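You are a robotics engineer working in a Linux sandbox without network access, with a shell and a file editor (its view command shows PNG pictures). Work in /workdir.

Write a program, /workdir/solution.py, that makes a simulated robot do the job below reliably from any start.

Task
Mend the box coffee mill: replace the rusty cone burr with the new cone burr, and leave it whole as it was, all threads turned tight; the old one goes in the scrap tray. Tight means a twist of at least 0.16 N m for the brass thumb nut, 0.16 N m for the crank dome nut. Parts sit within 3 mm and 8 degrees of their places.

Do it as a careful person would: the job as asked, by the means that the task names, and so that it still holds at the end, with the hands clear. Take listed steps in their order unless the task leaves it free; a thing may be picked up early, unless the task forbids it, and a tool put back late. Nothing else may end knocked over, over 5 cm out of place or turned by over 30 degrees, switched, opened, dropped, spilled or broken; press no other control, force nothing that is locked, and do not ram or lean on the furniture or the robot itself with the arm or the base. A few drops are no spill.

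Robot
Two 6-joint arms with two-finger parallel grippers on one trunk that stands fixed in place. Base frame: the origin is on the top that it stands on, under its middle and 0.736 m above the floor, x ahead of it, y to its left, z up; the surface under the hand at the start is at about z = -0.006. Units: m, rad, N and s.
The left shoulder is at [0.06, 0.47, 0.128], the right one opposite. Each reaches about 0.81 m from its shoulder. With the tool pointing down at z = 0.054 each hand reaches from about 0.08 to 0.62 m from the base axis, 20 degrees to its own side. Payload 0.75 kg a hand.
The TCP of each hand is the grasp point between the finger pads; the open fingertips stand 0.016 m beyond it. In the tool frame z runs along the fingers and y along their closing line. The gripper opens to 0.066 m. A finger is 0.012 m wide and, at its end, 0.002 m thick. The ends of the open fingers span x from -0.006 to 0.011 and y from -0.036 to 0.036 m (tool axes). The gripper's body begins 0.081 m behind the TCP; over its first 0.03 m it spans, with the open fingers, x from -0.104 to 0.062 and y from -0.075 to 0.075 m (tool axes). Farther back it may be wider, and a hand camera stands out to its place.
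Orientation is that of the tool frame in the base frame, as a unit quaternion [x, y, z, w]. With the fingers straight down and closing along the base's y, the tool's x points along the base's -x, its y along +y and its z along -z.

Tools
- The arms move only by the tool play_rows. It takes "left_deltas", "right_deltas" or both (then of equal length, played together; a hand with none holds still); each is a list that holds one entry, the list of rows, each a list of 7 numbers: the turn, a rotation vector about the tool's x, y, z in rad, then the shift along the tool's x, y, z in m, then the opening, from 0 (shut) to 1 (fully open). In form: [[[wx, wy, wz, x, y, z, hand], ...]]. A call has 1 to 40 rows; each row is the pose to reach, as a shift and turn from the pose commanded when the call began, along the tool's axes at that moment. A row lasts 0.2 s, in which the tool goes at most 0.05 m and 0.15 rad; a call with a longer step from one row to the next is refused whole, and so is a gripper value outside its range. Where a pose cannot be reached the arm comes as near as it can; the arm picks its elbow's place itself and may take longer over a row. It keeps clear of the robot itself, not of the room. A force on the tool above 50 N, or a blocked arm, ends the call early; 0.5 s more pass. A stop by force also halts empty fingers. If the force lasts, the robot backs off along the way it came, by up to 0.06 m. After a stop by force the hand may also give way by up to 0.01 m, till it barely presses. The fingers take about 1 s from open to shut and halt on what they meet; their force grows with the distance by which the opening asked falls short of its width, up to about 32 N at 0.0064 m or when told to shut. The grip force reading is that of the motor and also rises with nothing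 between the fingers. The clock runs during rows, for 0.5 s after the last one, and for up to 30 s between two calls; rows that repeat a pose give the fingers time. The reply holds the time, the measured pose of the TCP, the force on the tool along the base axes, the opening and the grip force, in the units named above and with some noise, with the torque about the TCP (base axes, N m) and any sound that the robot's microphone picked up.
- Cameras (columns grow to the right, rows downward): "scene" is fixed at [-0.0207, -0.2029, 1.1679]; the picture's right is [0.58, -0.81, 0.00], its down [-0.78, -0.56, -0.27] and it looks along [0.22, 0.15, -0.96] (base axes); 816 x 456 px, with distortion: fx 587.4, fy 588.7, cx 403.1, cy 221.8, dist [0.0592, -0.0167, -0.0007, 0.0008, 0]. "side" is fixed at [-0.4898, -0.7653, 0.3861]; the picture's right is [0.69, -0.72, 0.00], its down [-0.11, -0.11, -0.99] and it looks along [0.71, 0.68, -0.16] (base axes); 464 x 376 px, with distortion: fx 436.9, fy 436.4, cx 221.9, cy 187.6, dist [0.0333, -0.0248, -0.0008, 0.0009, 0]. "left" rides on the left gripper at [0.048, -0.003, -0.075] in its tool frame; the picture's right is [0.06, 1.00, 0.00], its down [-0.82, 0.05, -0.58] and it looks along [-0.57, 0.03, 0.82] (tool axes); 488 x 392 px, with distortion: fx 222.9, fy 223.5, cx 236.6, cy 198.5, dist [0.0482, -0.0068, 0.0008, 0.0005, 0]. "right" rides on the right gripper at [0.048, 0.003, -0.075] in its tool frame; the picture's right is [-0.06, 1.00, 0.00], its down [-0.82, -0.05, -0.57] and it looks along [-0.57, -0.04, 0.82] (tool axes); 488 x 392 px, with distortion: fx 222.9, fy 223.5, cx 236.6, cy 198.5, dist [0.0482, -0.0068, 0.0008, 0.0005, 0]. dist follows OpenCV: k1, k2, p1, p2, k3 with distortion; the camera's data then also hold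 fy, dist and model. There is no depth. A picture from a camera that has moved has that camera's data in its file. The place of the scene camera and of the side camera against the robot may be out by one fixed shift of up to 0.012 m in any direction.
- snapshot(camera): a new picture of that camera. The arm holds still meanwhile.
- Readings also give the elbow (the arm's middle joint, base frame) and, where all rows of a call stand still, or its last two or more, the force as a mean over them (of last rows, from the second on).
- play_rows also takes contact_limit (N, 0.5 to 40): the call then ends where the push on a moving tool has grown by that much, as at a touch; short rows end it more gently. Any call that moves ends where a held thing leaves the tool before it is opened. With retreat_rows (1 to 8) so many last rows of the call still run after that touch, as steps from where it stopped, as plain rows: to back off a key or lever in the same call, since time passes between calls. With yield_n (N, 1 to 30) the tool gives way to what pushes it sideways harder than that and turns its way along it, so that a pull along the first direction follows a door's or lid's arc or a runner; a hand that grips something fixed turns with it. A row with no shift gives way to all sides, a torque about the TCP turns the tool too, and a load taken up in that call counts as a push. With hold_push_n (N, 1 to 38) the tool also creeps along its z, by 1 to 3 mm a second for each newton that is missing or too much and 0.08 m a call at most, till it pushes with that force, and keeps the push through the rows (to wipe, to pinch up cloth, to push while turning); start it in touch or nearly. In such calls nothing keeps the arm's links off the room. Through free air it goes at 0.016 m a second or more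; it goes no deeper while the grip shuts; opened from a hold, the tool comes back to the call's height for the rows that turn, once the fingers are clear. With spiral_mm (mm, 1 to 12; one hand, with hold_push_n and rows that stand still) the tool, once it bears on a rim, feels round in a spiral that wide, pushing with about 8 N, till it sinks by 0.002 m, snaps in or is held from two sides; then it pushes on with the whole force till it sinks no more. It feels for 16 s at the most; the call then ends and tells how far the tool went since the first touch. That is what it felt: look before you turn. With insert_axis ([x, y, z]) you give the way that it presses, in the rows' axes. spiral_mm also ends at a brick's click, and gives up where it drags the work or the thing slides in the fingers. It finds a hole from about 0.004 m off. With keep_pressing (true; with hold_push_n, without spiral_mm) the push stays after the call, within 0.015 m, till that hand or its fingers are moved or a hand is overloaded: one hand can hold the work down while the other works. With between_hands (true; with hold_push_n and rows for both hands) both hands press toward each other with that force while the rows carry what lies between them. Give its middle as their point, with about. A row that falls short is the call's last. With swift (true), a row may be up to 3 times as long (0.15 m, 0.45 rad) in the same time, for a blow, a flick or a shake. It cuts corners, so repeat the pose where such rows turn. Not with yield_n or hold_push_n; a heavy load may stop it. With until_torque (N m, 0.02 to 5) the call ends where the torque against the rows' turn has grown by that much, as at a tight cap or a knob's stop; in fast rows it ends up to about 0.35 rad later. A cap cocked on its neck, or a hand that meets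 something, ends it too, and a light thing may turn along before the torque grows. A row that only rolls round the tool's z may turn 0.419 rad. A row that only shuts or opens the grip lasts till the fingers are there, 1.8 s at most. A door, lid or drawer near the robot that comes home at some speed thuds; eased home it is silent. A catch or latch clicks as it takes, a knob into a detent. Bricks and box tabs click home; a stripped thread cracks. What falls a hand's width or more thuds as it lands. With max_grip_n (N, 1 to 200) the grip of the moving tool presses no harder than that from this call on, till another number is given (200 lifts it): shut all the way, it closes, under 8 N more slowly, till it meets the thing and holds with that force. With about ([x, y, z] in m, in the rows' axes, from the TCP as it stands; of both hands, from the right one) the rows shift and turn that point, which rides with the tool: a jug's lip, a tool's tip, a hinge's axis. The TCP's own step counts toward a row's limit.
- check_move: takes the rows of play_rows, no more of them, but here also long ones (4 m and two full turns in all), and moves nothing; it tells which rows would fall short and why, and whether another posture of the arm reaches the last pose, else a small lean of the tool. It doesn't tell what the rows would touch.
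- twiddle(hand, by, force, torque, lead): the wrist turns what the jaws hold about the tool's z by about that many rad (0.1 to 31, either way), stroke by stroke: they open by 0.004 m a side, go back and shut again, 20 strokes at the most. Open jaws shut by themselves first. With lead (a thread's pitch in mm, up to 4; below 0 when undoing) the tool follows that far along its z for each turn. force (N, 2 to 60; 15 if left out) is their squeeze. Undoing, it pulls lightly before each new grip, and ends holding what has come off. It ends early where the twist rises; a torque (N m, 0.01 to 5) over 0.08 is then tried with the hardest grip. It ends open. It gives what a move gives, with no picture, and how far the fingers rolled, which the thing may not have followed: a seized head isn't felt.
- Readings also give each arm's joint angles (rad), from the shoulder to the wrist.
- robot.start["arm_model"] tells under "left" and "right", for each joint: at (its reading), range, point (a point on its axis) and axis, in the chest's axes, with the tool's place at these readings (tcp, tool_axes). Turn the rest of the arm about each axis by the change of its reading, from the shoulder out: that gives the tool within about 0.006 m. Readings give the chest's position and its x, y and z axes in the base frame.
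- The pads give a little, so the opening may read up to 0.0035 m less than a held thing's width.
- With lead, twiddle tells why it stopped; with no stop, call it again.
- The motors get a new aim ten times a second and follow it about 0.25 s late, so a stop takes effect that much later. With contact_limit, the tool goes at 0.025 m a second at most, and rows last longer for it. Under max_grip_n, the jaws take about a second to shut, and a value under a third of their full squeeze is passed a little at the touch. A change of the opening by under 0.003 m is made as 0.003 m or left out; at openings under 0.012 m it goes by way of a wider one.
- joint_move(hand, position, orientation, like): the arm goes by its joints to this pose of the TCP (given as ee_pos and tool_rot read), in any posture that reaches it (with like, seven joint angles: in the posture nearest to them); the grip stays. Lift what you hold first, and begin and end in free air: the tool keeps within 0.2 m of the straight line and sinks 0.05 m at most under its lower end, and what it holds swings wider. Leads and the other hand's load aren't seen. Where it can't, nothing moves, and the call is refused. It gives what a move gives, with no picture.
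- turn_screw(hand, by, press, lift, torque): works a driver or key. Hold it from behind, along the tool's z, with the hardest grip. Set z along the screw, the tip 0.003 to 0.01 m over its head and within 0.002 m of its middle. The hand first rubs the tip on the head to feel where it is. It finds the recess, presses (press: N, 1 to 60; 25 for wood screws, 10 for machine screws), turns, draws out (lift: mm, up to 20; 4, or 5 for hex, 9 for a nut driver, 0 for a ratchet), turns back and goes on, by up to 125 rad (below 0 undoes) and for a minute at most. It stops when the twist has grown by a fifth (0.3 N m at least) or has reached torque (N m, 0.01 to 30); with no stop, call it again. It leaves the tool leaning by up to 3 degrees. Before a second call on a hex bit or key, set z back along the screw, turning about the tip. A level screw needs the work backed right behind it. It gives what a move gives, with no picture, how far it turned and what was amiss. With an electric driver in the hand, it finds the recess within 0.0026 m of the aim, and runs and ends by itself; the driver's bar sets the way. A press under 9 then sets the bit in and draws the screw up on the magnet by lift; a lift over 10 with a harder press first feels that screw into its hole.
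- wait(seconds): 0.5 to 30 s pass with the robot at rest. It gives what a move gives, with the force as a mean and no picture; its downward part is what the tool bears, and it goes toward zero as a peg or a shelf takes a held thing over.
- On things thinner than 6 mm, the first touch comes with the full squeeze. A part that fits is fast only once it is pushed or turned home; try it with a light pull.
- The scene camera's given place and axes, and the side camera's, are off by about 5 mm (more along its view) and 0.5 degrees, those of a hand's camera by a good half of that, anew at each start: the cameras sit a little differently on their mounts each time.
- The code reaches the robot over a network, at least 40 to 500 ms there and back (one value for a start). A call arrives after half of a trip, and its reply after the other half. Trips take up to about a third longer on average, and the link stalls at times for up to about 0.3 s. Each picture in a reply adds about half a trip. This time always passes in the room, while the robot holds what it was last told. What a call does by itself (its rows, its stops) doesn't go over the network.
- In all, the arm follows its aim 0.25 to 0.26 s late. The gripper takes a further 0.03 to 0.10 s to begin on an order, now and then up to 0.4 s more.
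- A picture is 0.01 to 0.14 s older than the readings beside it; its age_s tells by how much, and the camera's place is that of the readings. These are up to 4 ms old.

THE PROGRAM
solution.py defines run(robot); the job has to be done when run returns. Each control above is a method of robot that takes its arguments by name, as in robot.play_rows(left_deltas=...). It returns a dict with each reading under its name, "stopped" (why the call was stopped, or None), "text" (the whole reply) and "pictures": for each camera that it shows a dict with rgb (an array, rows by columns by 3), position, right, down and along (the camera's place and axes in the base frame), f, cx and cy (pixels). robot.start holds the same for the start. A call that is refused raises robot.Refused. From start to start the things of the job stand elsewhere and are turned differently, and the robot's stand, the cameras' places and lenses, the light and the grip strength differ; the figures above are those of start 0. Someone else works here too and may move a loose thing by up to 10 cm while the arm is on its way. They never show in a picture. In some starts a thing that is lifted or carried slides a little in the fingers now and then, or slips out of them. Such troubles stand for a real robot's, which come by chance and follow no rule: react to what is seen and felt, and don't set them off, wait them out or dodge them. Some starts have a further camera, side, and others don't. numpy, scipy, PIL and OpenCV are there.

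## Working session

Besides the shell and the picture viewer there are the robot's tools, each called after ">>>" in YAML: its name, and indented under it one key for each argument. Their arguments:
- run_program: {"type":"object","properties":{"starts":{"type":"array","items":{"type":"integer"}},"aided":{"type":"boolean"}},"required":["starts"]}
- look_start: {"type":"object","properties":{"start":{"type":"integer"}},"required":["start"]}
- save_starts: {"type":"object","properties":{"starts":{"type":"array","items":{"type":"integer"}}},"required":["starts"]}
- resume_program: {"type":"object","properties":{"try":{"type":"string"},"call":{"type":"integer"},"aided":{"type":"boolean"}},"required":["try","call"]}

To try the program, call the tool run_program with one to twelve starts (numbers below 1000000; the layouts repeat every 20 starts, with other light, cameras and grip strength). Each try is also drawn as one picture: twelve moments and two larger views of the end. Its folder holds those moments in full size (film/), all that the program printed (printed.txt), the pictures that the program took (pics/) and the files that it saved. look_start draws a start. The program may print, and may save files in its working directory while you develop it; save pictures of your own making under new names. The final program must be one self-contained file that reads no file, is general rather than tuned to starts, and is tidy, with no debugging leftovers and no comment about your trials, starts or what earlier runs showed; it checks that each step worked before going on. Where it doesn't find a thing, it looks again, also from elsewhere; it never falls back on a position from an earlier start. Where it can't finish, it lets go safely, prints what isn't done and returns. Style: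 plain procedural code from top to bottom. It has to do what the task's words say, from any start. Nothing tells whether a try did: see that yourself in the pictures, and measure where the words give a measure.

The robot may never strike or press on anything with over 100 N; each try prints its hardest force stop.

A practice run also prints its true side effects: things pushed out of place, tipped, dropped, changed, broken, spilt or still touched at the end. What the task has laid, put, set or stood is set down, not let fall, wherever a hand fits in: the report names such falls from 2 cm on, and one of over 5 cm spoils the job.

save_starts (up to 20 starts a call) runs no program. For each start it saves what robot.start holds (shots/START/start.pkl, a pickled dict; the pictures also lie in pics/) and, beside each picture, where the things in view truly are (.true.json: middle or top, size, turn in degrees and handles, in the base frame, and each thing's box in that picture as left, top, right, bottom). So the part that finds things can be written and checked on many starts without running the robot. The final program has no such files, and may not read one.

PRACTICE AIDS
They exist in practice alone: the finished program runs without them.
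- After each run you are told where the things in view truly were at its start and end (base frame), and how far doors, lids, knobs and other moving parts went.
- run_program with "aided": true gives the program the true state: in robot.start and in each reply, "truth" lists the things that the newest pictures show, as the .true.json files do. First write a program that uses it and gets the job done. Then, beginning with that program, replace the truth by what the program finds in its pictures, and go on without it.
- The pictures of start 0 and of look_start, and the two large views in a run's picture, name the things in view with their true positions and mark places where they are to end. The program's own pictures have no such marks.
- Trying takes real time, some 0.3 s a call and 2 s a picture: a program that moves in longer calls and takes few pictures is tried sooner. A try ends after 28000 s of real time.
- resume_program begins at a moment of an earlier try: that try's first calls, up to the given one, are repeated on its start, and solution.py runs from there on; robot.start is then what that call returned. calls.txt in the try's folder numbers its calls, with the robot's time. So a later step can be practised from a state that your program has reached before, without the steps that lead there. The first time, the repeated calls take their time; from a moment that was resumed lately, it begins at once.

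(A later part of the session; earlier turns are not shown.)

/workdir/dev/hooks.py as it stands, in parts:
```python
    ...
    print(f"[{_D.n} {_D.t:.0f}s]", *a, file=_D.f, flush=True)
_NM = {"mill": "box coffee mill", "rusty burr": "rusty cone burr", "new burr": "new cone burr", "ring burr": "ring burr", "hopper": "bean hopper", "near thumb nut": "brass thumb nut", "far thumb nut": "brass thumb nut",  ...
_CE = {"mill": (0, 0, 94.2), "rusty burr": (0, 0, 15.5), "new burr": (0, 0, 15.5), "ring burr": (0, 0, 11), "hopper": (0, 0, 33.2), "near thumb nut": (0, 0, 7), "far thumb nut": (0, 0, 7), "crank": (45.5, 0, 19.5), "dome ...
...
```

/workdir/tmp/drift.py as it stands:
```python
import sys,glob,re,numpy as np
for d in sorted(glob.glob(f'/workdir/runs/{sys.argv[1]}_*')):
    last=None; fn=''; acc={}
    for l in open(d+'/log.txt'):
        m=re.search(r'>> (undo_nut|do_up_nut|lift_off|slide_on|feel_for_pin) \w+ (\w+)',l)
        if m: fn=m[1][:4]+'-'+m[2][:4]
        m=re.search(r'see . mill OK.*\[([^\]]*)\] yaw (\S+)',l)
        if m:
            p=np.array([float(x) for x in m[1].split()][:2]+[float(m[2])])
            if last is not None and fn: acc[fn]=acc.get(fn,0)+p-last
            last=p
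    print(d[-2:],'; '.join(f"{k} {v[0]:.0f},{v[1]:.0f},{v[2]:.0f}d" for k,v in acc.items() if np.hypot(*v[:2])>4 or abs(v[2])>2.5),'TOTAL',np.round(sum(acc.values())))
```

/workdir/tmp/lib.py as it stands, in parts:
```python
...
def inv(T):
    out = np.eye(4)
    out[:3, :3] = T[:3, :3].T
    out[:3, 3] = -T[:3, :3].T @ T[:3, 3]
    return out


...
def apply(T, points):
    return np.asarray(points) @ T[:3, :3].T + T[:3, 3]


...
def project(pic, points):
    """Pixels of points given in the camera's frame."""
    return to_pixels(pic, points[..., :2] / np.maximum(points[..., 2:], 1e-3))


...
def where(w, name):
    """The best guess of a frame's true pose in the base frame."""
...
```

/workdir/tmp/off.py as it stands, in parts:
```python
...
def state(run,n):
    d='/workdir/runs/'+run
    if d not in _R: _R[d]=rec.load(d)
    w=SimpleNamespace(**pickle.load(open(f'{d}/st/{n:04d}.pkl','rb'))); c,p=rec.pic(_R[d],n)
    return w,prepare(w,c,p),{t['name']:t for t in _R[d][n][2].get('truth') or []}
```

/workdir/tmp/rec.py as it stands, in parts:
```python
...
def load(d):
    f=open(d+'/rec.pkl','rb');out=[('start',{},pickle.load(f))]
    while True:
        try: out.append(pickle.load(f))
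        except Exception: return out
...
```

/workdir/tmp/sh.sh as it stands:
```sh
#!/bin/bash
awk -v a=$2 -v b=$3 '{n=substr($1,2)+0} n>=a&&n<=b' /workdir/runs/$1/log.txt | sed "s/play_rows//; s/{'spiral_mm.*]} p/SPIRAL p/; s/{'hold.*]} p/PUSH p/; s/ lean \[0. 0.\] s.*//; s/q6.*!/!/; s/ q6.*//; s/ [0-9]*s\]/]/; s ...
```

View /workdir/tmp/v.jpg

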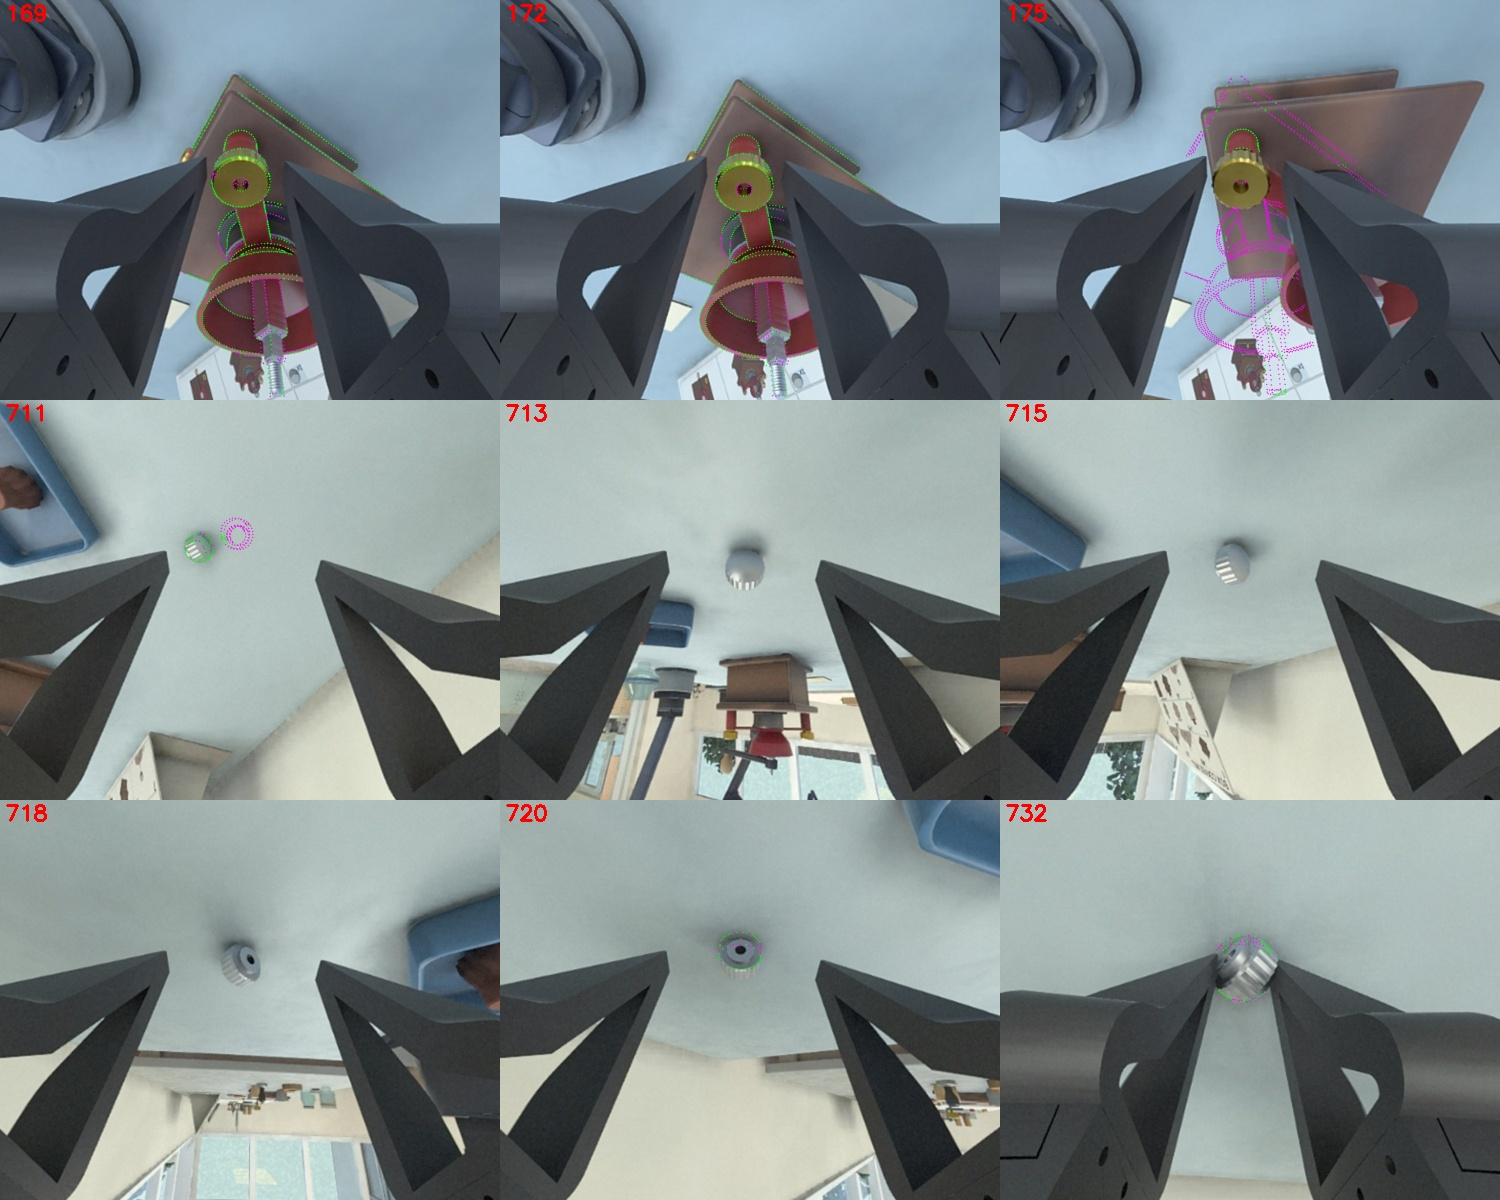

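```bash
cd /workdir && grep -E "lies|plan dome|TROUBLE|take_hold" runs/057_start144/log.txt | awk '{n=substr($1,2)+0} n>700' | sed 's/  */ /g' | cut -c1-120; ls tmp | head -150 | tr '\n' ' '; grep -l "lies" runs/*/log.txt | wc -l
```

```text
[701 1365s] >> take_hold left dome nut
[704 1369s] TROUBLE the dome nut has slipped out of the fingers ['attempt', 'screw_on', 'bring_over', 'travel', 'play', 
[713 1395s] lies [393.2 380.9 -7.8] yaw 0.0 lean [0. 0.] 1.09 view -120 30 []
[715 1403s] lies [379.9 387.3 5. ] yaw 86.9 lean [57.2 -3.1] 1.00 view -60 30 []
[718 1418s] lies [390. 369.2 4.6] yaw 149.6 lean [29. 49.4] 1.11 view 100 30 []
[720 1425s] lies [392.7 375.1 -8.1] yaw 0.0 lean [0. 0.] 1.80 view 60 30 []
[722 1432s] plan dome nut mill left cost 11.0 other inf heading 15 lean 0 (array([0.3, 0.2, 2.1, 0. , 0.9, 0.5]), np.flo
[730 1441s] >> take_hold left dome nut
[775 1545s] TROUBLE the dome nut does not go on ['attempt', 'screw_on', 'feel_for_pin']
[793 1586s] lies [417.8 274.2 -7.5] yaw 0.0 lean [0. 0.] 1.20 view 60 30 []
[796 1602s] lies [413.6 269.6 -7.7] yaw 0.0 lean [0. 0.] 1.81 view -120 30 []
[798 1610s] plan dome nut mill left cost 28.1 other inf heading -75 lean 0 (array([ 0.5, 0.4, 1.8, -0. , 1. , -0.8]), np
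[805 1620s] >> take_hold left dome nut
[855 1744s] TROUBLE the dome nut does not go on ['attempt', 'screw_on', 'feel_for_pin']
[872 1783s] lies [417.2 420.8 -7.9] yaw 0.0 lean [0. 0.] 1.43 view -60 30 []
[875 1796s] lies [425.3 427.6 -7.6] yaw 0.0 lean [0. 0.] 1.79 view 60 30 []
[877 1803s] plan dome nut mill left cost 17.8 other inf heading -45 lean 0 (array([ 0.2, 0.3, 2. , -0. , 0.9, -0.6]), np
[885 1813s] >> take_hold left dome nut
[945 1931s] TROUBLE the dome nut does not go on ['attempt', 'screw_on', 'feel_for_pin']
[963 1971s] lies [452.5 290.7 -8. ] yaw 0.0 lean [0. 0.] 1.20 view 60 30 []
[966 1986s] lies [451.5 295. -7.8] yaw 0.0 lean [0. 0.] 2.30 view -100 30 []
[968 1994s] plan dome nut mill left cost 48.0 other inf heading -60 lean 0 (array([ 0.4, 0.4, 1.7, -0. , 1. , -0.6]), np
[976 2003s] >> take_hold left dome nut
[1019 2104s] TROUBLE the dome nut does not go on ['attempt', 'screw_on', 'feel_for_pin']
[1036 2142s] lies [442.5 430.9 -8.1] yaw 0.0 lean [0. 0.] 1.30 view -40 30 []
[1039 2153s] lies [438.1 433.6 -8. ] yaw 0.0 lean [0. 0.] 1.83 view 40 30 []
[1041 2159s] plan dome nut mill left cost 27.0 other inf heading -45 lean 0 (array([ 0.1, 0.3, 1.9, -0. , 0.9, -0.7]), n
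[1048 2167s] >> take_hold left dome nut
[1115 2302s] TROUBLE the dome nut does not go on ['attempt', 'screw_on', 'feel_for_pin']
[1133 2347s] lies [434.4 303.6 -8.1] yaw 0.0 lean [0. 0.] 1.13 view 80 30 []
[1136 2362s] lies [433.4 307.3 -8.1] yaw 0.0 lean [0. 0.] 2.05 view -100 30 []
[1138 2370s] plan dome nut mill left cost 54.7 other inf heading -90 lean 0 (array([ 0.4, 0.4, 1.8, -0. , 1. , -1.2]), n
[1146 2382s] >> take_hold left dome nut
[1204 2504s] TROUBLE the dome nut does not go on ['attempt', 'screw_on', 'feel_for_pin']
[1221 2547s] lies [446. 460.1 -8.2] yaw 0.0 lean [0. 0.] 1.11 view 40 30 []
[1224 2558s] lies [434.8 454.8 -8.2] yaw 0.0 lean [0. 0.] 1.87 view -40 30 []
[1226 2565s] plan dome nut mill left cost 78.4 other inf heading -60 lean 0 (array([ 0. , 0.3, 2. , -0. , 0.9, -1. ]), n
[1234 2575s] >> take_hold left dome nut
[1284 2689s] TROUBLE the dome nut does not go on ['attempt', 'screw_on', 'feel_for_pin']
[1302 2734s] lies [452.7 304.5 -8.2] yaw 0.0 lean [0. 0.] 1.18 view 60 30 []
[1305 2749s] lies [451.7 308.2 -8.1] yaw 0.0 lean [0. 0.] 1.91 view -100 30 []
[1307 2757s] plan dome nut mill left cost 73.5 other inf heading -90 lean 0 (array([ 0.4, 0.4, 1.7, -0. , 1. , -1.2]), n
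[1315 2768s] >> take_hold left dome nut
[1358 2883s] TROUBLE the dome nut does not go on ['attempt', 'screw_on', 'feel_for_pin']
G.pkl a.png a.txt args.txt arm.pkl armfit.py armfit2.py b.png b.txt bench.py cal.pkl cand0.pkl cand1.pkl chase.pkl chase.py chase2.py close.pkl close.py close2.py comp.py crop.py d2.py d3.py d4.py data.py dims.py dims2.py dims3.py disc.py drift.py e1.py e10.py e11.py e2.py e3.py e4.py e5.py e6.py e6_046.pkl e6_050.pkl e7.py e8.py e9.py ed.py f_16_07.png f_16_08.png f_16_09.png f_16_10.png f_16_11.png f_16_12.png f_16_13.png f_16_14.png f_16_15.png f_16_16.png f_16_17.png f_16_18.png f_16_19.png f_16_20.png f_16_21.png f_16_22.png f_16_23.png f_16_24.png f_16_25.png f_16_26.png f_16_27.png f_16_28.png f_16_29.png f_16_30.png f_16_31.png f_16_32.png f_16_33.png f_16_34.png f_16_35.png f_16_36.png f_16_37.png f_16_38.png f_16_39.png f_16_40.png f_16_41.png f_16_42.png f_16_43.png f_16_44.png f_16_45.png f_16_46.png f_16_53.png f_16_54.png f_16_55.png f_16_56.png f_16_57.png f_16_58.png f_16_59.png f_16_60.png f_16_61.png f_16_62.png f_16_63.png f_16_64.png f_16_65.png f_16_66.png f_16_67.png f_16_68.png f_16_69.png f_16_70.png f_16_71.png f_16_72.png f_16_73.png f_16_74.png f_18_07.png f_18_08.png f_18_09.png f_18_10.png f_18_11.png f_18_12.png f_18_13.png f_18_14.png f_18_15.png f_18_16.png f_18_17.png f_18_18.png f_18_19.png f_18_20.png f_18_21.png f_18_22.png f_18_23.png f_18_24.png f_18_25.png f_18_26.png f_18_27.png f_18_28.png f_18_29.png f_18_30.png f_18_31.png f_18_32.png f_18_33.png f_18_34.png f_18_35.png f_18_36.png f_18_37.png f_18_38.png f_18_39.png f_18_40.png f_18_41.png f_18_42.png f_18_43.png f_18_44.png f_18_45.png f_18_46.png f_18_53.png f_18_54.png f_18_55.png f_18_56.png 27
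```

```bash
cd /workdir/tmp && ls -lt *.py *.pkl | head -24; cat off.py; for d in $(grep -l "lies" ../runs/*/log.txt); do echo "$(echo $d | cut -d/ -f3) $(awk '/>> confirm/{n=$5" "$6} /] lies/{c[n]++} END{for(k in c) printf "%s=%d ",k,c[k]}' $d)"; done
```

```text
-rw-r--r-- 1 agent agent      1059 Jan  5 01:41 ed.py
-rw-r--r-- 1 agent agent       919 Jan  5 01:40 t.py
-rw-r--r-- 1 agent agent     88351 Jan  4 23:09 lib.py
-rw-r--r-- 1 agent agent      1345 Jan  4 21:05 sag2.py
-rw-r--r-- 1 agent agent      1108 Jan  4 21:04 sag.py
-rw-r--r-- 1 agent agent       439 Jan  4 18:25 e5.py
-rw-r--r-- 1 agent agent      6047 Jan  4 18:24 e6_046.pkl
-rw-r--r-- 1 agent agent      5802 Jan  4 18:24 e6_050.pkl
-rw-r--r-- 1 agent agent      1355 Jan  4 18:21 e6.py
-rw-r--r-- 1 agent agent      1167 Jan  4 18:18 e7.py
-rw-r--r-- 1 agent agent       737 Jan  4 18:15 rel.py
-rw-r--r-- 1 agent agent       535 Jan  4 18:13 mont.py
-rw-r--r-- 1 agent agent     16949 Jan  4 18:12 undo.pkl
-rw-r--r-- 1 agent agent      1198 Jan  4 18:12 undo.py
-rw-r--r-- 1 agent agent       961 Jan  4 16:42 spir.py
-rw-r--r-- 1 agent agent       730 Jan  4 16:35 e11.py
-rw-r--r-- 1 agent agent       768 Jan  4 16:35 e10.py
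-rw-r--r-- 1 agent agent     20035 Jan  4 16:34 feat.pkl
-rw-r--r-- 1 agent agent      1835 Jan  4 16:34 e9.py
-rw-r--r-- 1 agent agent     44955 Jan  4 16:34 cand0.pkl
-rw-r--r-- 1 agent agent     41142 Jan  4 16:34 cand1.pkl
-rw-r--r-- 1 agent agent 174867239 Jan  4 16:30 close.pkl
-rw-r--r-- 1 agent agent      1090 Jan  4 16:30 close2.py
-rw-r--r-- 1 agent agent       673 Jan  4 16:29 e8.py
import pickle,time,rec,lib
from lib import *
np.set_printoptions(suppress=True,precision=1,linewidth=200)
lib.L=print; lib.fmt=fmt=lambda T:f"{T[:3,3]*1000} yaw {yaw_of(T)/DEG:.0f} tilt {tilt_of(T)/DEG:.0f}"
lib._tracked=lambda w,pic,name,fits,j,ok: print('  track',name,[round(f.share,2) for f in fits],j,ok,fmt(where(w,name)))
_R={}
def state(run,n):
    d='/workdir/runs/'+run
    if d not in _R: _R[d]=rec.load(d)
    w=SimpleNamespace(**pickle.load(open(f'{d}/st/{n:04d}.pkl','rb'))); c,p=rec.pic(_R[d],n)
    return w,prepare(w,c,p),{t['name']:t for t in _R[d][n][2].get('truth') or []}
039_start41 near thumb=6 
041_start41 near thumb=20 
042_start40 ring burr=16 dome nut=8 near thumb=14 
043_start41 near thumb=9 
044_start40 ring burr=4 new burr=7 
045_start66 new burr=2 
045_start75 near thumb=2 
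045_start77 far thumb=14 
046_start80 far thumb=10 
046_start82 new burr=2 
046_start83 near thumb=2 
046_start85 far thumb=3 
046_start86 dome nut=2 near thumb=2 
046_start90 ring burr=2 new burr=7 
049_start80 far thumb=2 
050_start103 ring burr=2 
050_start112 near thumb=4 
050_start116 near thumb=2 
050_start119 ring burr=2 
051_start112 near thumb=23 
052_start124 new burr=2 
052_start129 new burr=2 
052_start131 ring burr=2 
052_start132 far thumb=93 
056_start132 far thumb=186 
057_start143 new burr=5 
057_start144 dome nut=18 
```

```bash
cd /workdir/tmp && ls -lt *.py *.pkl | tail -n +25 | awk '{print $5,$7,$8,$9}' | tr '\n' ';'; echo; ls ../dev; grep -l "blotch" *.py ../dev/*.py; cat rec.py; ls ../runs | cut -d_ -f1 | uniq -c | awk '{printf "%s:%s ",$2,$1}'
```

```text
84568 4 16:21 lib_old.py;533057587 4 16:19 shots.pkl;1190 4 16:16 e4.py;889 4 16:16 close.py;1098 4 16:15 e3.py;749 4 16:15 bench.py;750 4 16:07 e2.py;298588 4 16:07 chase.pkl;1737 4 16:07 chase2.py;1277 4 16:07 chase.py;755 4 16:06 first.py;378 4 16:06 e1.py;542 4 14:59 shares.py;117781677 4 14:59 nuts.pkl;1403 4 14:59 d4.py;694 4 14:58 drift.py;225496388 4 13:16 hyp.pkl;2104 4 13:15 d3.py;903 4 13:15 d2.py;610 4 12:25 disc.py;254662599 4 12:17 tumbled.pkl;619 4 12:17 data.py;1398 4 11:33 comp.py;437 4 08:52 t3.py;1053 4 08:50 yaw.py;738 4 06:57 t2.py;593 4 06:57 off.py;590 4 06:55 t1.py;979 4 06:52 sh.py;1499 4 06:50 sp.py;1034 4 06:48 hull.py;1679 4 05:21 sv1.py;2147 4 05:12 kp.py;1675578 4 05:11 arm.pkl;1778 4 05:11 armfit2.py;1988 4 05:11 armfit.py;975 4 05:10 jt.py;593 4 05:00 sub.py;483 4 04:12 sv.py;1081 4 04:10 dims3.py;2375 4 04:10 dims2.py;2206 4 03:41 dims.py;804 4 03:41 crop.py;1115 4 03:27 resp.py;1182 4 03:24 reach.py;721 4 03:24 sysid3.py;533 4 02:55 sysid2.py;292 4 02:55 rec.py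;517 4 02:55 sysid.py;6997 4 02:45 cal.pkl;687 4 02:43 G.pkl;19381954 4 02:40 fits.pkl;52919 4 02:33 truth.pkl;462 4 02:32 mm.py;
ba.py
common.py
e1.py
e10.py
e11.py
e12.py
e13.py
e14.py
e15.py
e16.py
e17.py
e18.py
e19.py
e2.py
e20.py
e3.py
e4.py
e5.py
e6.py
e7.py
e8.py
e9.py
hooks.py
kin.py
model.py
t1.py
t2.py
t3.py
t4.py
t5.py
t6.py
t7.py
tumble.py
vis.py
d4.py
lib.py
lib_old.py
import pickle,cv2
def load(d):
    f=open(d+'/rec.pkl','rb');out=[('start',{},pickle.load(f))]
    while True:
        try: out.append(pickle.load(f))
        except Exception: return out
def pic(rec,n):
    (c,p),=rec[n][2]['pictures'].items(); return c,dict(p,rgb=cv2.imdecode(p['rgb'],1))
002:1 003:4 004:1 005:1 006:1 007:1 008:1 009:1 010:3 011:2 012:1 013:1 014:1 015:1 016:1 017:1 018:1 020:1 021:1 022:1 023:1 024:1 025:1 026:1 027:4 028:6 029:1 030:1 031:6 032:1 033:8 034:1 035:1 036:1 037:1 038:1 039:1 040:1 041:1 042:1 043:1 044:1 045:8 046:12 049:1 050:12 051:1 052:12 053:1 054:1 055:10 056:1 057:12 
```

```bash
cd /workdir/tmp && cat data.py d4.py ../dev/tumble.py; python3 - <<'E'
import pickle,collections
D=pickle.load(open('tumbled.pkl','rb'))
print(len(D), type(D[0]), [type(x) for x in D[0]])
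E
```

```text
from off import *
import re
D=[]
for run,lab in (('036_start40',lambda n:180 if n<50 else 90 if n<80 else 0 if n<100 else 180 if n<140 else 100 if n<170 else 0),
                ('037_start40',lambda n:0 if n<20 else 180 if n<60 else 90 if n<87 else 0 if n<100 else 180 if n<140 else 0 if n<200 else 180 if n<240 else 90)):
  for l in open(f'/workdir/runs/{run}/log.txt'):
    m=re.match(r'\[(\d+).*VIEW (.*) (\S+)',l)
    if m:
        n,part=int(m[1]),m[2]; w,pic,_=state(run,n); p=where(w,part)[:2,3].copy(); w.parent.pop(part); D.append((run[:3],n,part,m[3],lab(n),w,pic,p))
pickle.dump(D,open('tumbled.pkl','wb'))
from off import *
import re,os
S=[]
for run,labs in [('045_start77',{647:0,684:None,720:0}),('045_start75',{0:0}),('043_start41',{0:None,35:180,63:None,73:0}),('041_start41',{0:180,58:None,96:180,130:None}),('042_start40',{0:0,49:-1,79:None,142:180,170:None,198:0,204:None})]:
    lines=open(f'../runs/{run}/log.txt').read().splitlines()
    for l in lines:
        if '] lies' in l:
            n=int(l.split()[0][1:]); lab=labs[max(k for k in labs if k<=n)]
            if lab is None: continue
            w,pic,t=state(run,n); part='far thumb nut' if run=='045_start77' else 'near thumb nut'
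            p=apply(where(w,part),(0,0,.01)); tt=[x['tilt'] for x in _R['/workdir/runs/'+run][n][2].get('truth') or [] if 'thumb' in x['name'] and np.hypot(*(x['centre']-p)[:2])<.02] if False else ''
            S.append((run,n,part,lab,w,pic,p))
S+=[(run,n,part,lab,w,dict(pic,faint=4),np.r_[p,0.003]) for run,n,part,d,lab,w,pic,p in pickle.load(open('tumbled.pkl','rb')) if 'thumb' in part and lab!=90 and run[:3]=='037']
pickle.dump(S,open('nuts.pkl','wb'))
for run,n,part,lab,w,pic,p in S:
    out=[]
    for M in (THUMB_NUT,[dict(s,stuff=MIRROR) for s in THUMB_NUT]):
        w.shapes[part]=M; P=poses_at(part,p); F=[sighting(w,pic,part,T) for T in (P[0],P[-1])]; B=[blotchiness(w,pic,part,T,p) for _,T in F]
        out+=[F[0][0]/F[1][0],B[1]/B[0]]
    print(run[:3],n,lab,*[f"{x:.2f}" for x in out])
def tumble(w, part, tilt, sign=1):
    g = globals(); keep = g["ways_to_grip"]
    at, heading = (KNOB, 90 * sign) if part == "crank" else (GRIPS[part].at * (0.8 if "thumb" in part else 1), 0)
    pads = pose((-1.5 * MM, 0, 4 * MM - TIP))
    g["ways_to_grip"] = lambda w, part: [pointing_down(at * w.scale, heading * DEG, -38 * DEG) @ pads]
    try: hand = pick_up(w, part, "table")
    finally: g["ways_to_grip"] = keep
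    spot = apply(where(w, part), at * w.scale); z0 = where(w, part)[2, 3]
    bearing = heading_of(where(w, hand))
    P = lambda h, lean: pointing_down((*spot[:2], z0 + h), bearing, lean * DEG) @ pads
    h = TUMBLED[part][0][1] * MM * w.scale
    move(w, hand, P(0.05, -38)); move(w, hand, P(0.05, 46)); move(w, hand, P(h + 0.001, 46), 0.01)
    w.arms[hand].holds = None; grip(w, hand, GRIPS[part].opening)
    if tilt > 110:
        move(w, hand, P(h + 0.004, 10)); move(w, hand, P(h + 0.004, -38)); close_in(w, hand, P(h, -38)); grip(w, hand, 0)
        move(w, hand, P(0.05, -38)); move(w, hand, P(0.05, 45)); move(w, hand, P(0.014, 45), 0.01); grip(w, hand, GRIPS[part].opening)
    attach(w, part, "table", pose(spot), np.zeros(6))
    move(w, hand, raised(where(w, hand) @ pose((0, 0, -0.03)), 0.06))
80 <class 'tuple'> [<class 'str'>, <class 'int'>, <class 'str'>, <class 'str'>, <class 'int'>, <class 'types.SimpleNamespace'>, <class 'dict'>, <class 'numpy.ndarray'>]
```

```bash
cd /workdir/tmp && export OMP_NUM_THREADS=1 && cat ../src/*.py > lib.py && cat > dome.py <<'E'
from off import *
import re
S=[]
for run,n,part,d,lab,w,pic,p in pickle.load(open('tumbled.pkl','rb')):
    if 'dome' in part: S.append((run,n,lab,d,w,dict(pic,faint=4),np.r_[p,0.003]))
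for run in ('042_start40','046_start86','057_start144'):
    name=None
    for l in open(f'../runs/{run}/log.txt'):
        if '>> confirm' in l: name=l.split('confirm ')[1].strip()
        if '] lies' in l and name=='dome nut':
            n=int(l.split()[0][1:]); w,pic,t=state(run,n); p=apply(where(w,name),(0,0,.009))
            lab=t['crank dome nut']['tilt'] if 'crank dome nut' in t else (90 if '144' in run else -1)
            S.append((run[:3],n,lab,'low',w,pic,p))
pickle.dump(S,open('dome.pkl','wb'))
ims=[]
for run,n,lab,d,w,pic,p in S:
    c=apply(inv(where(w,pic['camera'])),p); u,v=project(pic,c); r=pic['f']*0.024/c[2]
    M=np.array([[75/r,0,75-u*75/r],[0,75/r,75-v*75/r]])
    im=cv2.warpAffine(pic['rgb'][...,::-1],M,(150,150),flags=cv2.INTER_CUBIC); cv2.putText(im,f"{run}:{n} {lab:.0f} {d}",(2,12),0,.42,(0,0,255),1); ims.append(im)
while len(ims)%10: ims.append(ims[0]*0)
cv2.imwrite('v.jpg',np.vstack([np.hstack(ims[i:i+10]) for i in range(0,len(ims),10)]))
E
python3 dome.py
```

```text
(no output)
```

View /workdir/tmp/v.jpg

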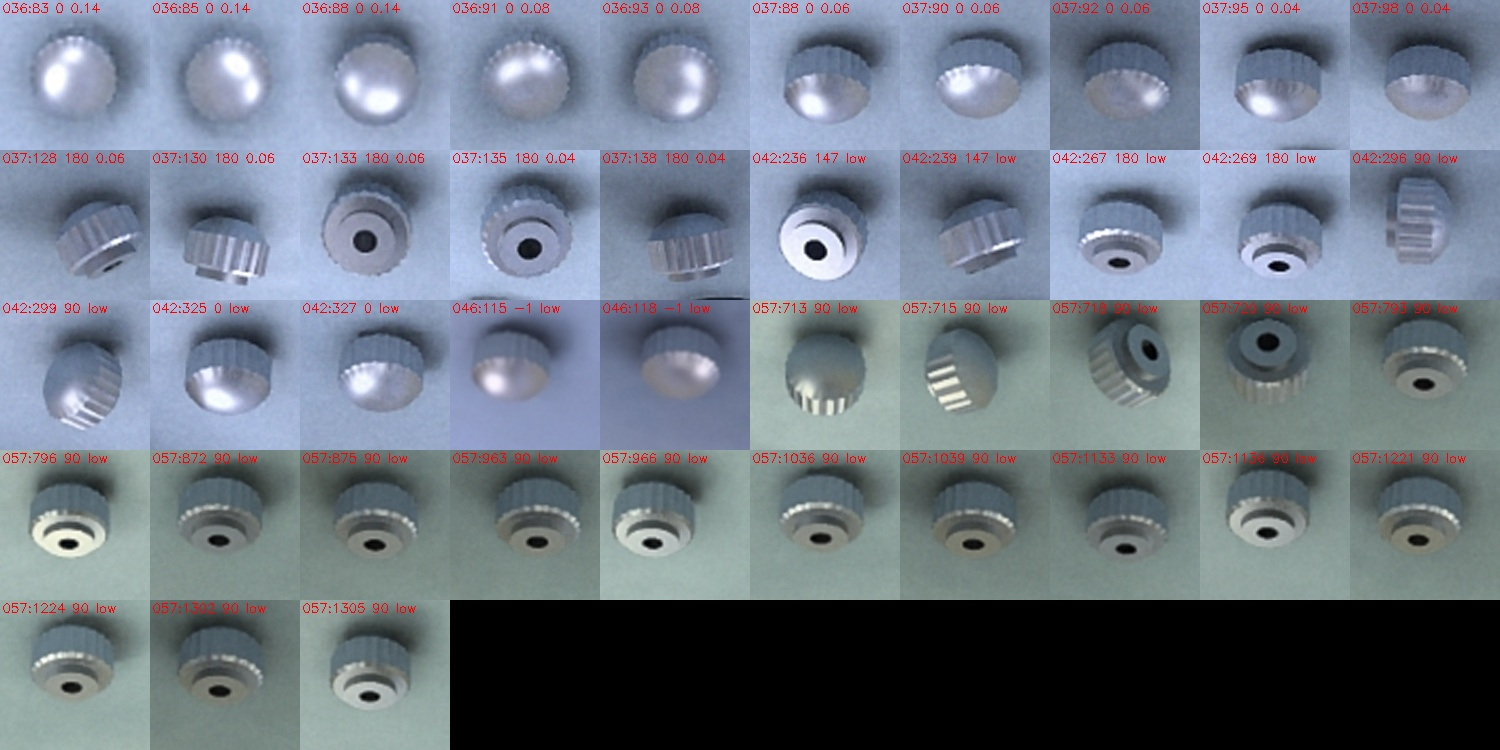

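```bash
cd /workdir && grep -H "TROUBLE the \(mill\|tray\|new burr\) is not" runs/0[3-5]*/log.txt | sed 's/runs.//; s/.log.txt//' | cut -c1-170; for r in 033 045 046 050 052 057; do python3 tmp/drift.py $r | sed 's/ .*TOTAL//' | tr '\n' ' '; echo; done; for r in 045 046 050 052; do python3 tmp/drift.py $r | grep -E "[ ,-][12][0-9][,d].*TOTAL" | grep -E "[ ,-](1[5-9]|[2-9][0-9])[,d.]"; done
```

```text
033_start41:[429 1111s] TROUBLE the new burr is not where it was expected ['attempt', 'fit_part', 'pick_up', 'reach_for', 'look']
034_start46:[284 1807s] TROUBLE the mill is not where it was expected ['attempt', 'screw_on', 'do_up_nut', 'wring_nut', 'look']
046_start82:[402 926s] TROUBLE the new burr is not where it was expected ['attempt', 'fit_part', 'pick_up', 'reach_for', 'look']
057_start145:[175 470s] TROUBLE the mill is not where it was expected ['attempt', 'put_aside', 'pick_up', 'undo_nut', 'spin_nut', 'look']
40 [ 16. -16.  -1.] 41 [ 8. -0. -3.] 42 [21. 11.  5.] 43 [14. -0. -0.] 45 [  5. -16.  -8.] 46 [0. 1. 4.] 47 [ -7.  16. -18.] 51 [-25. -11. -10.] 
66 [20.  3. -3.] 69 [29. 13. 15.] 72 [17. -4.  2.] 73 [ 4. -7. -1.] 74 [10. -1. -1.] 75 [10. -6. -5.] 77 [ -4. -17.  -0.] 78 [-4.  2. -3.] 
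80 [ 7.  0. -2.] 81 [ 2. -4. -6.] 82 [ 30. -30. -16.] 83 [13. -6. -7.] 84 [11. -8. -4.] 85 [ 7. -0. -6.] 86 [ 22.  -2. -15.] 87 [ 16. -14. -13.] 88 [ 2. -6. -8.] 89 [-8.  6. -2.] 90 [ 24.  -6. -10.] 91 [-12.   5.  -2.] 
00 [-24.  15.  -3.] 02 [  5. -26.  -9.] 03 [ 5. -0.  4.] 10 [ 6. -1. -7.] 12 [-2. -0.  1.] 13 [17.  1. -2.] 14 [10.  0.  5.] 15 [ 11.  -3. -10.] 16 [-17. -17. -11.] 17 [ 5. -5. -9.] 18 [-9.  7. -3.] 19 [14.  3. 15.] 
21 [10.  0. -7.] 22 [ 14. -15. -11.] 24 [ 16. -10.   4.] 25 [ 9. -2. -5.] 26 [ 19. -10.  -6.] 27 [26. -5. -9.] 28 [13. 11. -1.] 29 [10. -4.  1.] 31 [-8. -6. -3.] 32 [-8.  2. -0.] 34 [-9.  1. -3.] 37 [ 14. -10.   5.] 
21 [-5.  0. -3.] 40 [15. -1.  4.] 41 [11. -2. -2.] 42 [13. -2. -0.] 43 [13. -9.  0.] 44 [-11.   7.  -5.] 45 [30. 42.  6.] 46 [ 26.  -9. -27.] 47 [-4. -6. -6.] 48 [ 2. -5. -6.] 49 [ 9. -2.  2.] 50 [14. -8. -6.] 
69 undo-dome 1,4,-0d; undo-far 10,-2,4d; lift-hopp -0,3,8d; slid-new -0,0,3d; do_u-near 6,1,-1d; do_u-far 5,3,1d; do_u-dome 3,5,-1d TOTAL [29. 13. 15.]
77 undo-far 9,-11,4d; do_u-near -17,0,-2d; do_u-far 6,-4,-2d TOTAL [ -4. -17.  -0.]
82 undo-far 8,-15,4d; do_u-near -5,8,-5d; do_u-far 11,-4,-2d; do_u-dome 12,-20,-15d TOTAL [ 30. -30. -16.]
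90 feel-far 3,2,-3d; do_u-far 10,2,-1d; feel-dome 2,2,3d; do_u-dome 3,-9,-3d TOTAL [ 24.  -6. -10.]
00 lift-hopp -10,23,-2d; do_u-near -18,1,1d; do_u-far 0,-5,-3d TOTAL [-24.  15.  -3.]
02 lift-far 8,-26,-9d TOTAL [  5. -26.  -9.]
15 undo-dome 6,2,5d; undo-far -7,-2,-5d; feel-dome 4,2,4d; do_u-dome -0,-5,-15d TOTAL [ 11.  -3. -10.]
16 undo-near 2,-14,5d; undo-far -5,-8,-4d; lift-hopp -2,-5,-2d; slid-new -5,-17,-2d; do_u-near -13,14,-12d; do_u-far 1,14,3d; do_u-dome 1,-0,-3d TOTAL [-17. -17. -11.]
19 undo-dome 2,-0,4d; undo-far 8,-8,6d; slid-new -1,0,3d; do_u-near -4,3,-2d; do_u-far 1,-4,-2d; do_u-dome 5,16,7d TOTAL [14.  3. 15.]
27 do_u-far 17,-10,-2d; do_u-dome 9,3,-6d TOTAL [26. -5. -9.]
28 undo-far 4,4,2d; feel-near -3,3,-3d; do_u-near -10,-6,2d; do_u-far 22,10,-2d TOTAL [13. 11. -1.]
37 undo-far 9,-16,2d; do_u-far 8,3,6d TOTAL [ 14. -10.   5.]
```

```bash
cd /workdir && grep -n ">> do_up_nut\|>> clear_hands" runs/057_start146/log.txt | tail -5; tmp/sh.sh 057_start146 800 826; ls runs/057_start146
```

```text
783:[566 1204s] >> do_up_nut left near thumb nut
877:[635 1392s] >> do_up_nut right far thumb nut
1058:[770 1692s] >> do_up_nut left dome nut
1128:[824 1842s] >> clear_hands
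[800] . l 1 [-0.1 1. 0.3 0.9 -1.4 4.8] p [199.2 -19. 189.3] F [1.4, -5.4, 0.0] Tz 0.02 w 0.0363
[801] . l 30 [0. 0. 0. 0. 0. 0.] {'until_torque': 0.08} p [197.6 -18.1 187.1] F [2.5, -7.9, 1.2] Tz 0.0 w 0.0363
[802] see l mill OK 0.68 chi 1.5 [202.9 -8.7 -0.9] yaw -1.6
[802] see l dome nut OK 0.67 chi 1.6 rel -61.7d [0. 0. 1.8] tilt 0.0 
[803] . l 1 [ -0.1 -0.7 0.1 -0.8 -0.8 -16.5] p [198.3 -16.7 205.9] F [-1.1, 5.9, -3.8] Tz 0.0 w 0.0363
[804] . l 3 [ 0.7 -0.4 0.5 2. 0.5 9.4] p [198.7 -17.9 192.1] F [5.0, -16.4, 4.8] Tz 0.01 w 0.0363
[805] . l 1 [-0.5 0.9 -0. 1. -0.5 4.8] p [197.6 -17. 190. ] F [1.5, -6.3, 0.7] Tz 0.02 w 0.0363
[806] . l 30 [0. 0. 0. 0. 0. 0.] {'until_torque': 0.08} p [195.7 -17.1 192.2] F [-0.6, 3.8, -2.2] Tz 0.0 w 0.0357
[807] see l mill OK 0.69 chi 0.9 [202.2 -8.3 -0.9] yaw -2.1
[807] see l dome nut OK 0.76 chi 1.1 rel -61.7d [0. 0. 1.3] tilt 0.0 
[808] . l 1 [-0.5 -0.4 -0.2 -3.2 -0.7 6.5] p [197.8 -17. 191.7] F [-3.1, 12.2, -3.0] Tz -0.03 w 0.0357
[809] . l 1 [ 0.6 -0.2 0. 1.1 0.8 -7.1] p [198. -17.7 191.8] F [1.3, -5.0, 0.7] Tz -0.01 w 0.0357
[810] . l 30 [0. 0. 0. 0. 0. 0.] {'until_torque': 0.08} p [198.1 -17. 189.8] F [0.4, -2.2, 3.9] Tz -0.03 w 0.0224 !{'stopped': 'stopped in r
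[811] . l 1 [ 0.4 -1.2 -0. -0.7 -0. -9.7] p [198.7 -17.1 190.4] F [0.0, -0.5, -4.2] Tz -0.02 w 0.0363
[812] . l 2 [0. 0. 0. 0. 0. 0.] p [198.7 -17.1 190.4] F [0.2, 0.0, -3.3] Tz 0.01 w 0.0363
[813] see l mill OK JUMP(0.25) 0.54 chi 2.1 [ 0.2 0. -16.1 1.1 0.4 -0.1] [203.1 -8.3 -0.9] yaw -18.2
[813] see l dome nut OK 0.73 chi 0.8 rel -61.7d [0. 0. 0.8] tilt 0.0 
[813] >> wring_nut left dome nut 1
[814] . l 3 [ 0.1 0.6 -23.1 0.1 -1.5 5.4] p [198.4 -18.2 189.6] F [3.3, -11.9, 3.0] Tz 0.01 w 0.0363
[815] . l 2 [0. 0. 0. 0. 0. 0.] p [198.7 -16.9 190. ] F [1.0, -1.5, 0.3] Tz -0.02 w 0.0226
[816] . l 1 [-1.3 1.3 0.2 0.7 1.1 13.5] p [198.7 -16.9 190. ] F [2.5, -7.6, 13.2] Tz -0.02 w 0.0226
[817] . l 4 [0. 0. 4. 0. 0. 0.] p [198.7 -16.9 190. ] F [-3.5, 11.7, 1.4] Tz 0.1 w 0.0226
[818] . l 4 [0. 0. 4. 0. 0. 0.] p [198.6 -17. 190. ] F [-1.9, 4.3, 3.2] Tz 0.18 w 0.0226
[819] . l 4 [0. 0. 4. 0. 0. 0.] p [198.6 -17. 189.9] F [-3.8, 12.0, 1.7] Tz 0.27 w 0.0226
[820] . l 4 [0. 0. 4. 0. 0. 0.] p [198.5 -17.1 189.9] F [0.4, -3.2, 11.9] Tz 0.32 w 0.0226
[821] . l 4 [0. 0. 4. 0. 0. 0.] p [198.5 -17.2 189.9] F [-0.7, -3.2, 11.7] Tz 0.36 w 0.0226
[821] twists 0 [ 0. 10. 18. 27. 32.1 36.1]
[822] . l 1 [ 1.3 -3.1 -0.1 -1.3 -0.1 -25.4] p [198.6 -17.1 190. ] F [0.1, -5.2, -5.2] Tz 0.25 w 0.0226
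[823] . l 2 [0. 0. 0. 0. 0. 0.] p [199. -18.3 194.3] F [2.5, -8.4, -1.0] Tz -0.02 w 0.0356
[824] see l mill OK 0.67 chi 1.0 [202.6 -8.2 -0.9] yaw -18.4
[824] see l dome nut OK 0.78 chi 0.5 rel -61.7d [0. 0. 0.8] tilt 0.0 
[824] >> clear_hands
[825] . l 26 [ -4.9 2.4 -54.4 338. 297.5 -142.2] p [243.9 439.5 320. ] F [4.8, -1.2, 3.4] Tz 0.05 w 0.0356
[826] real 3397.2099735736847 cpu 155.136917214
calls.txt
film
film.png
log.txt
ov
pics
printed.txt
rec.pkl
solution.py
st
```

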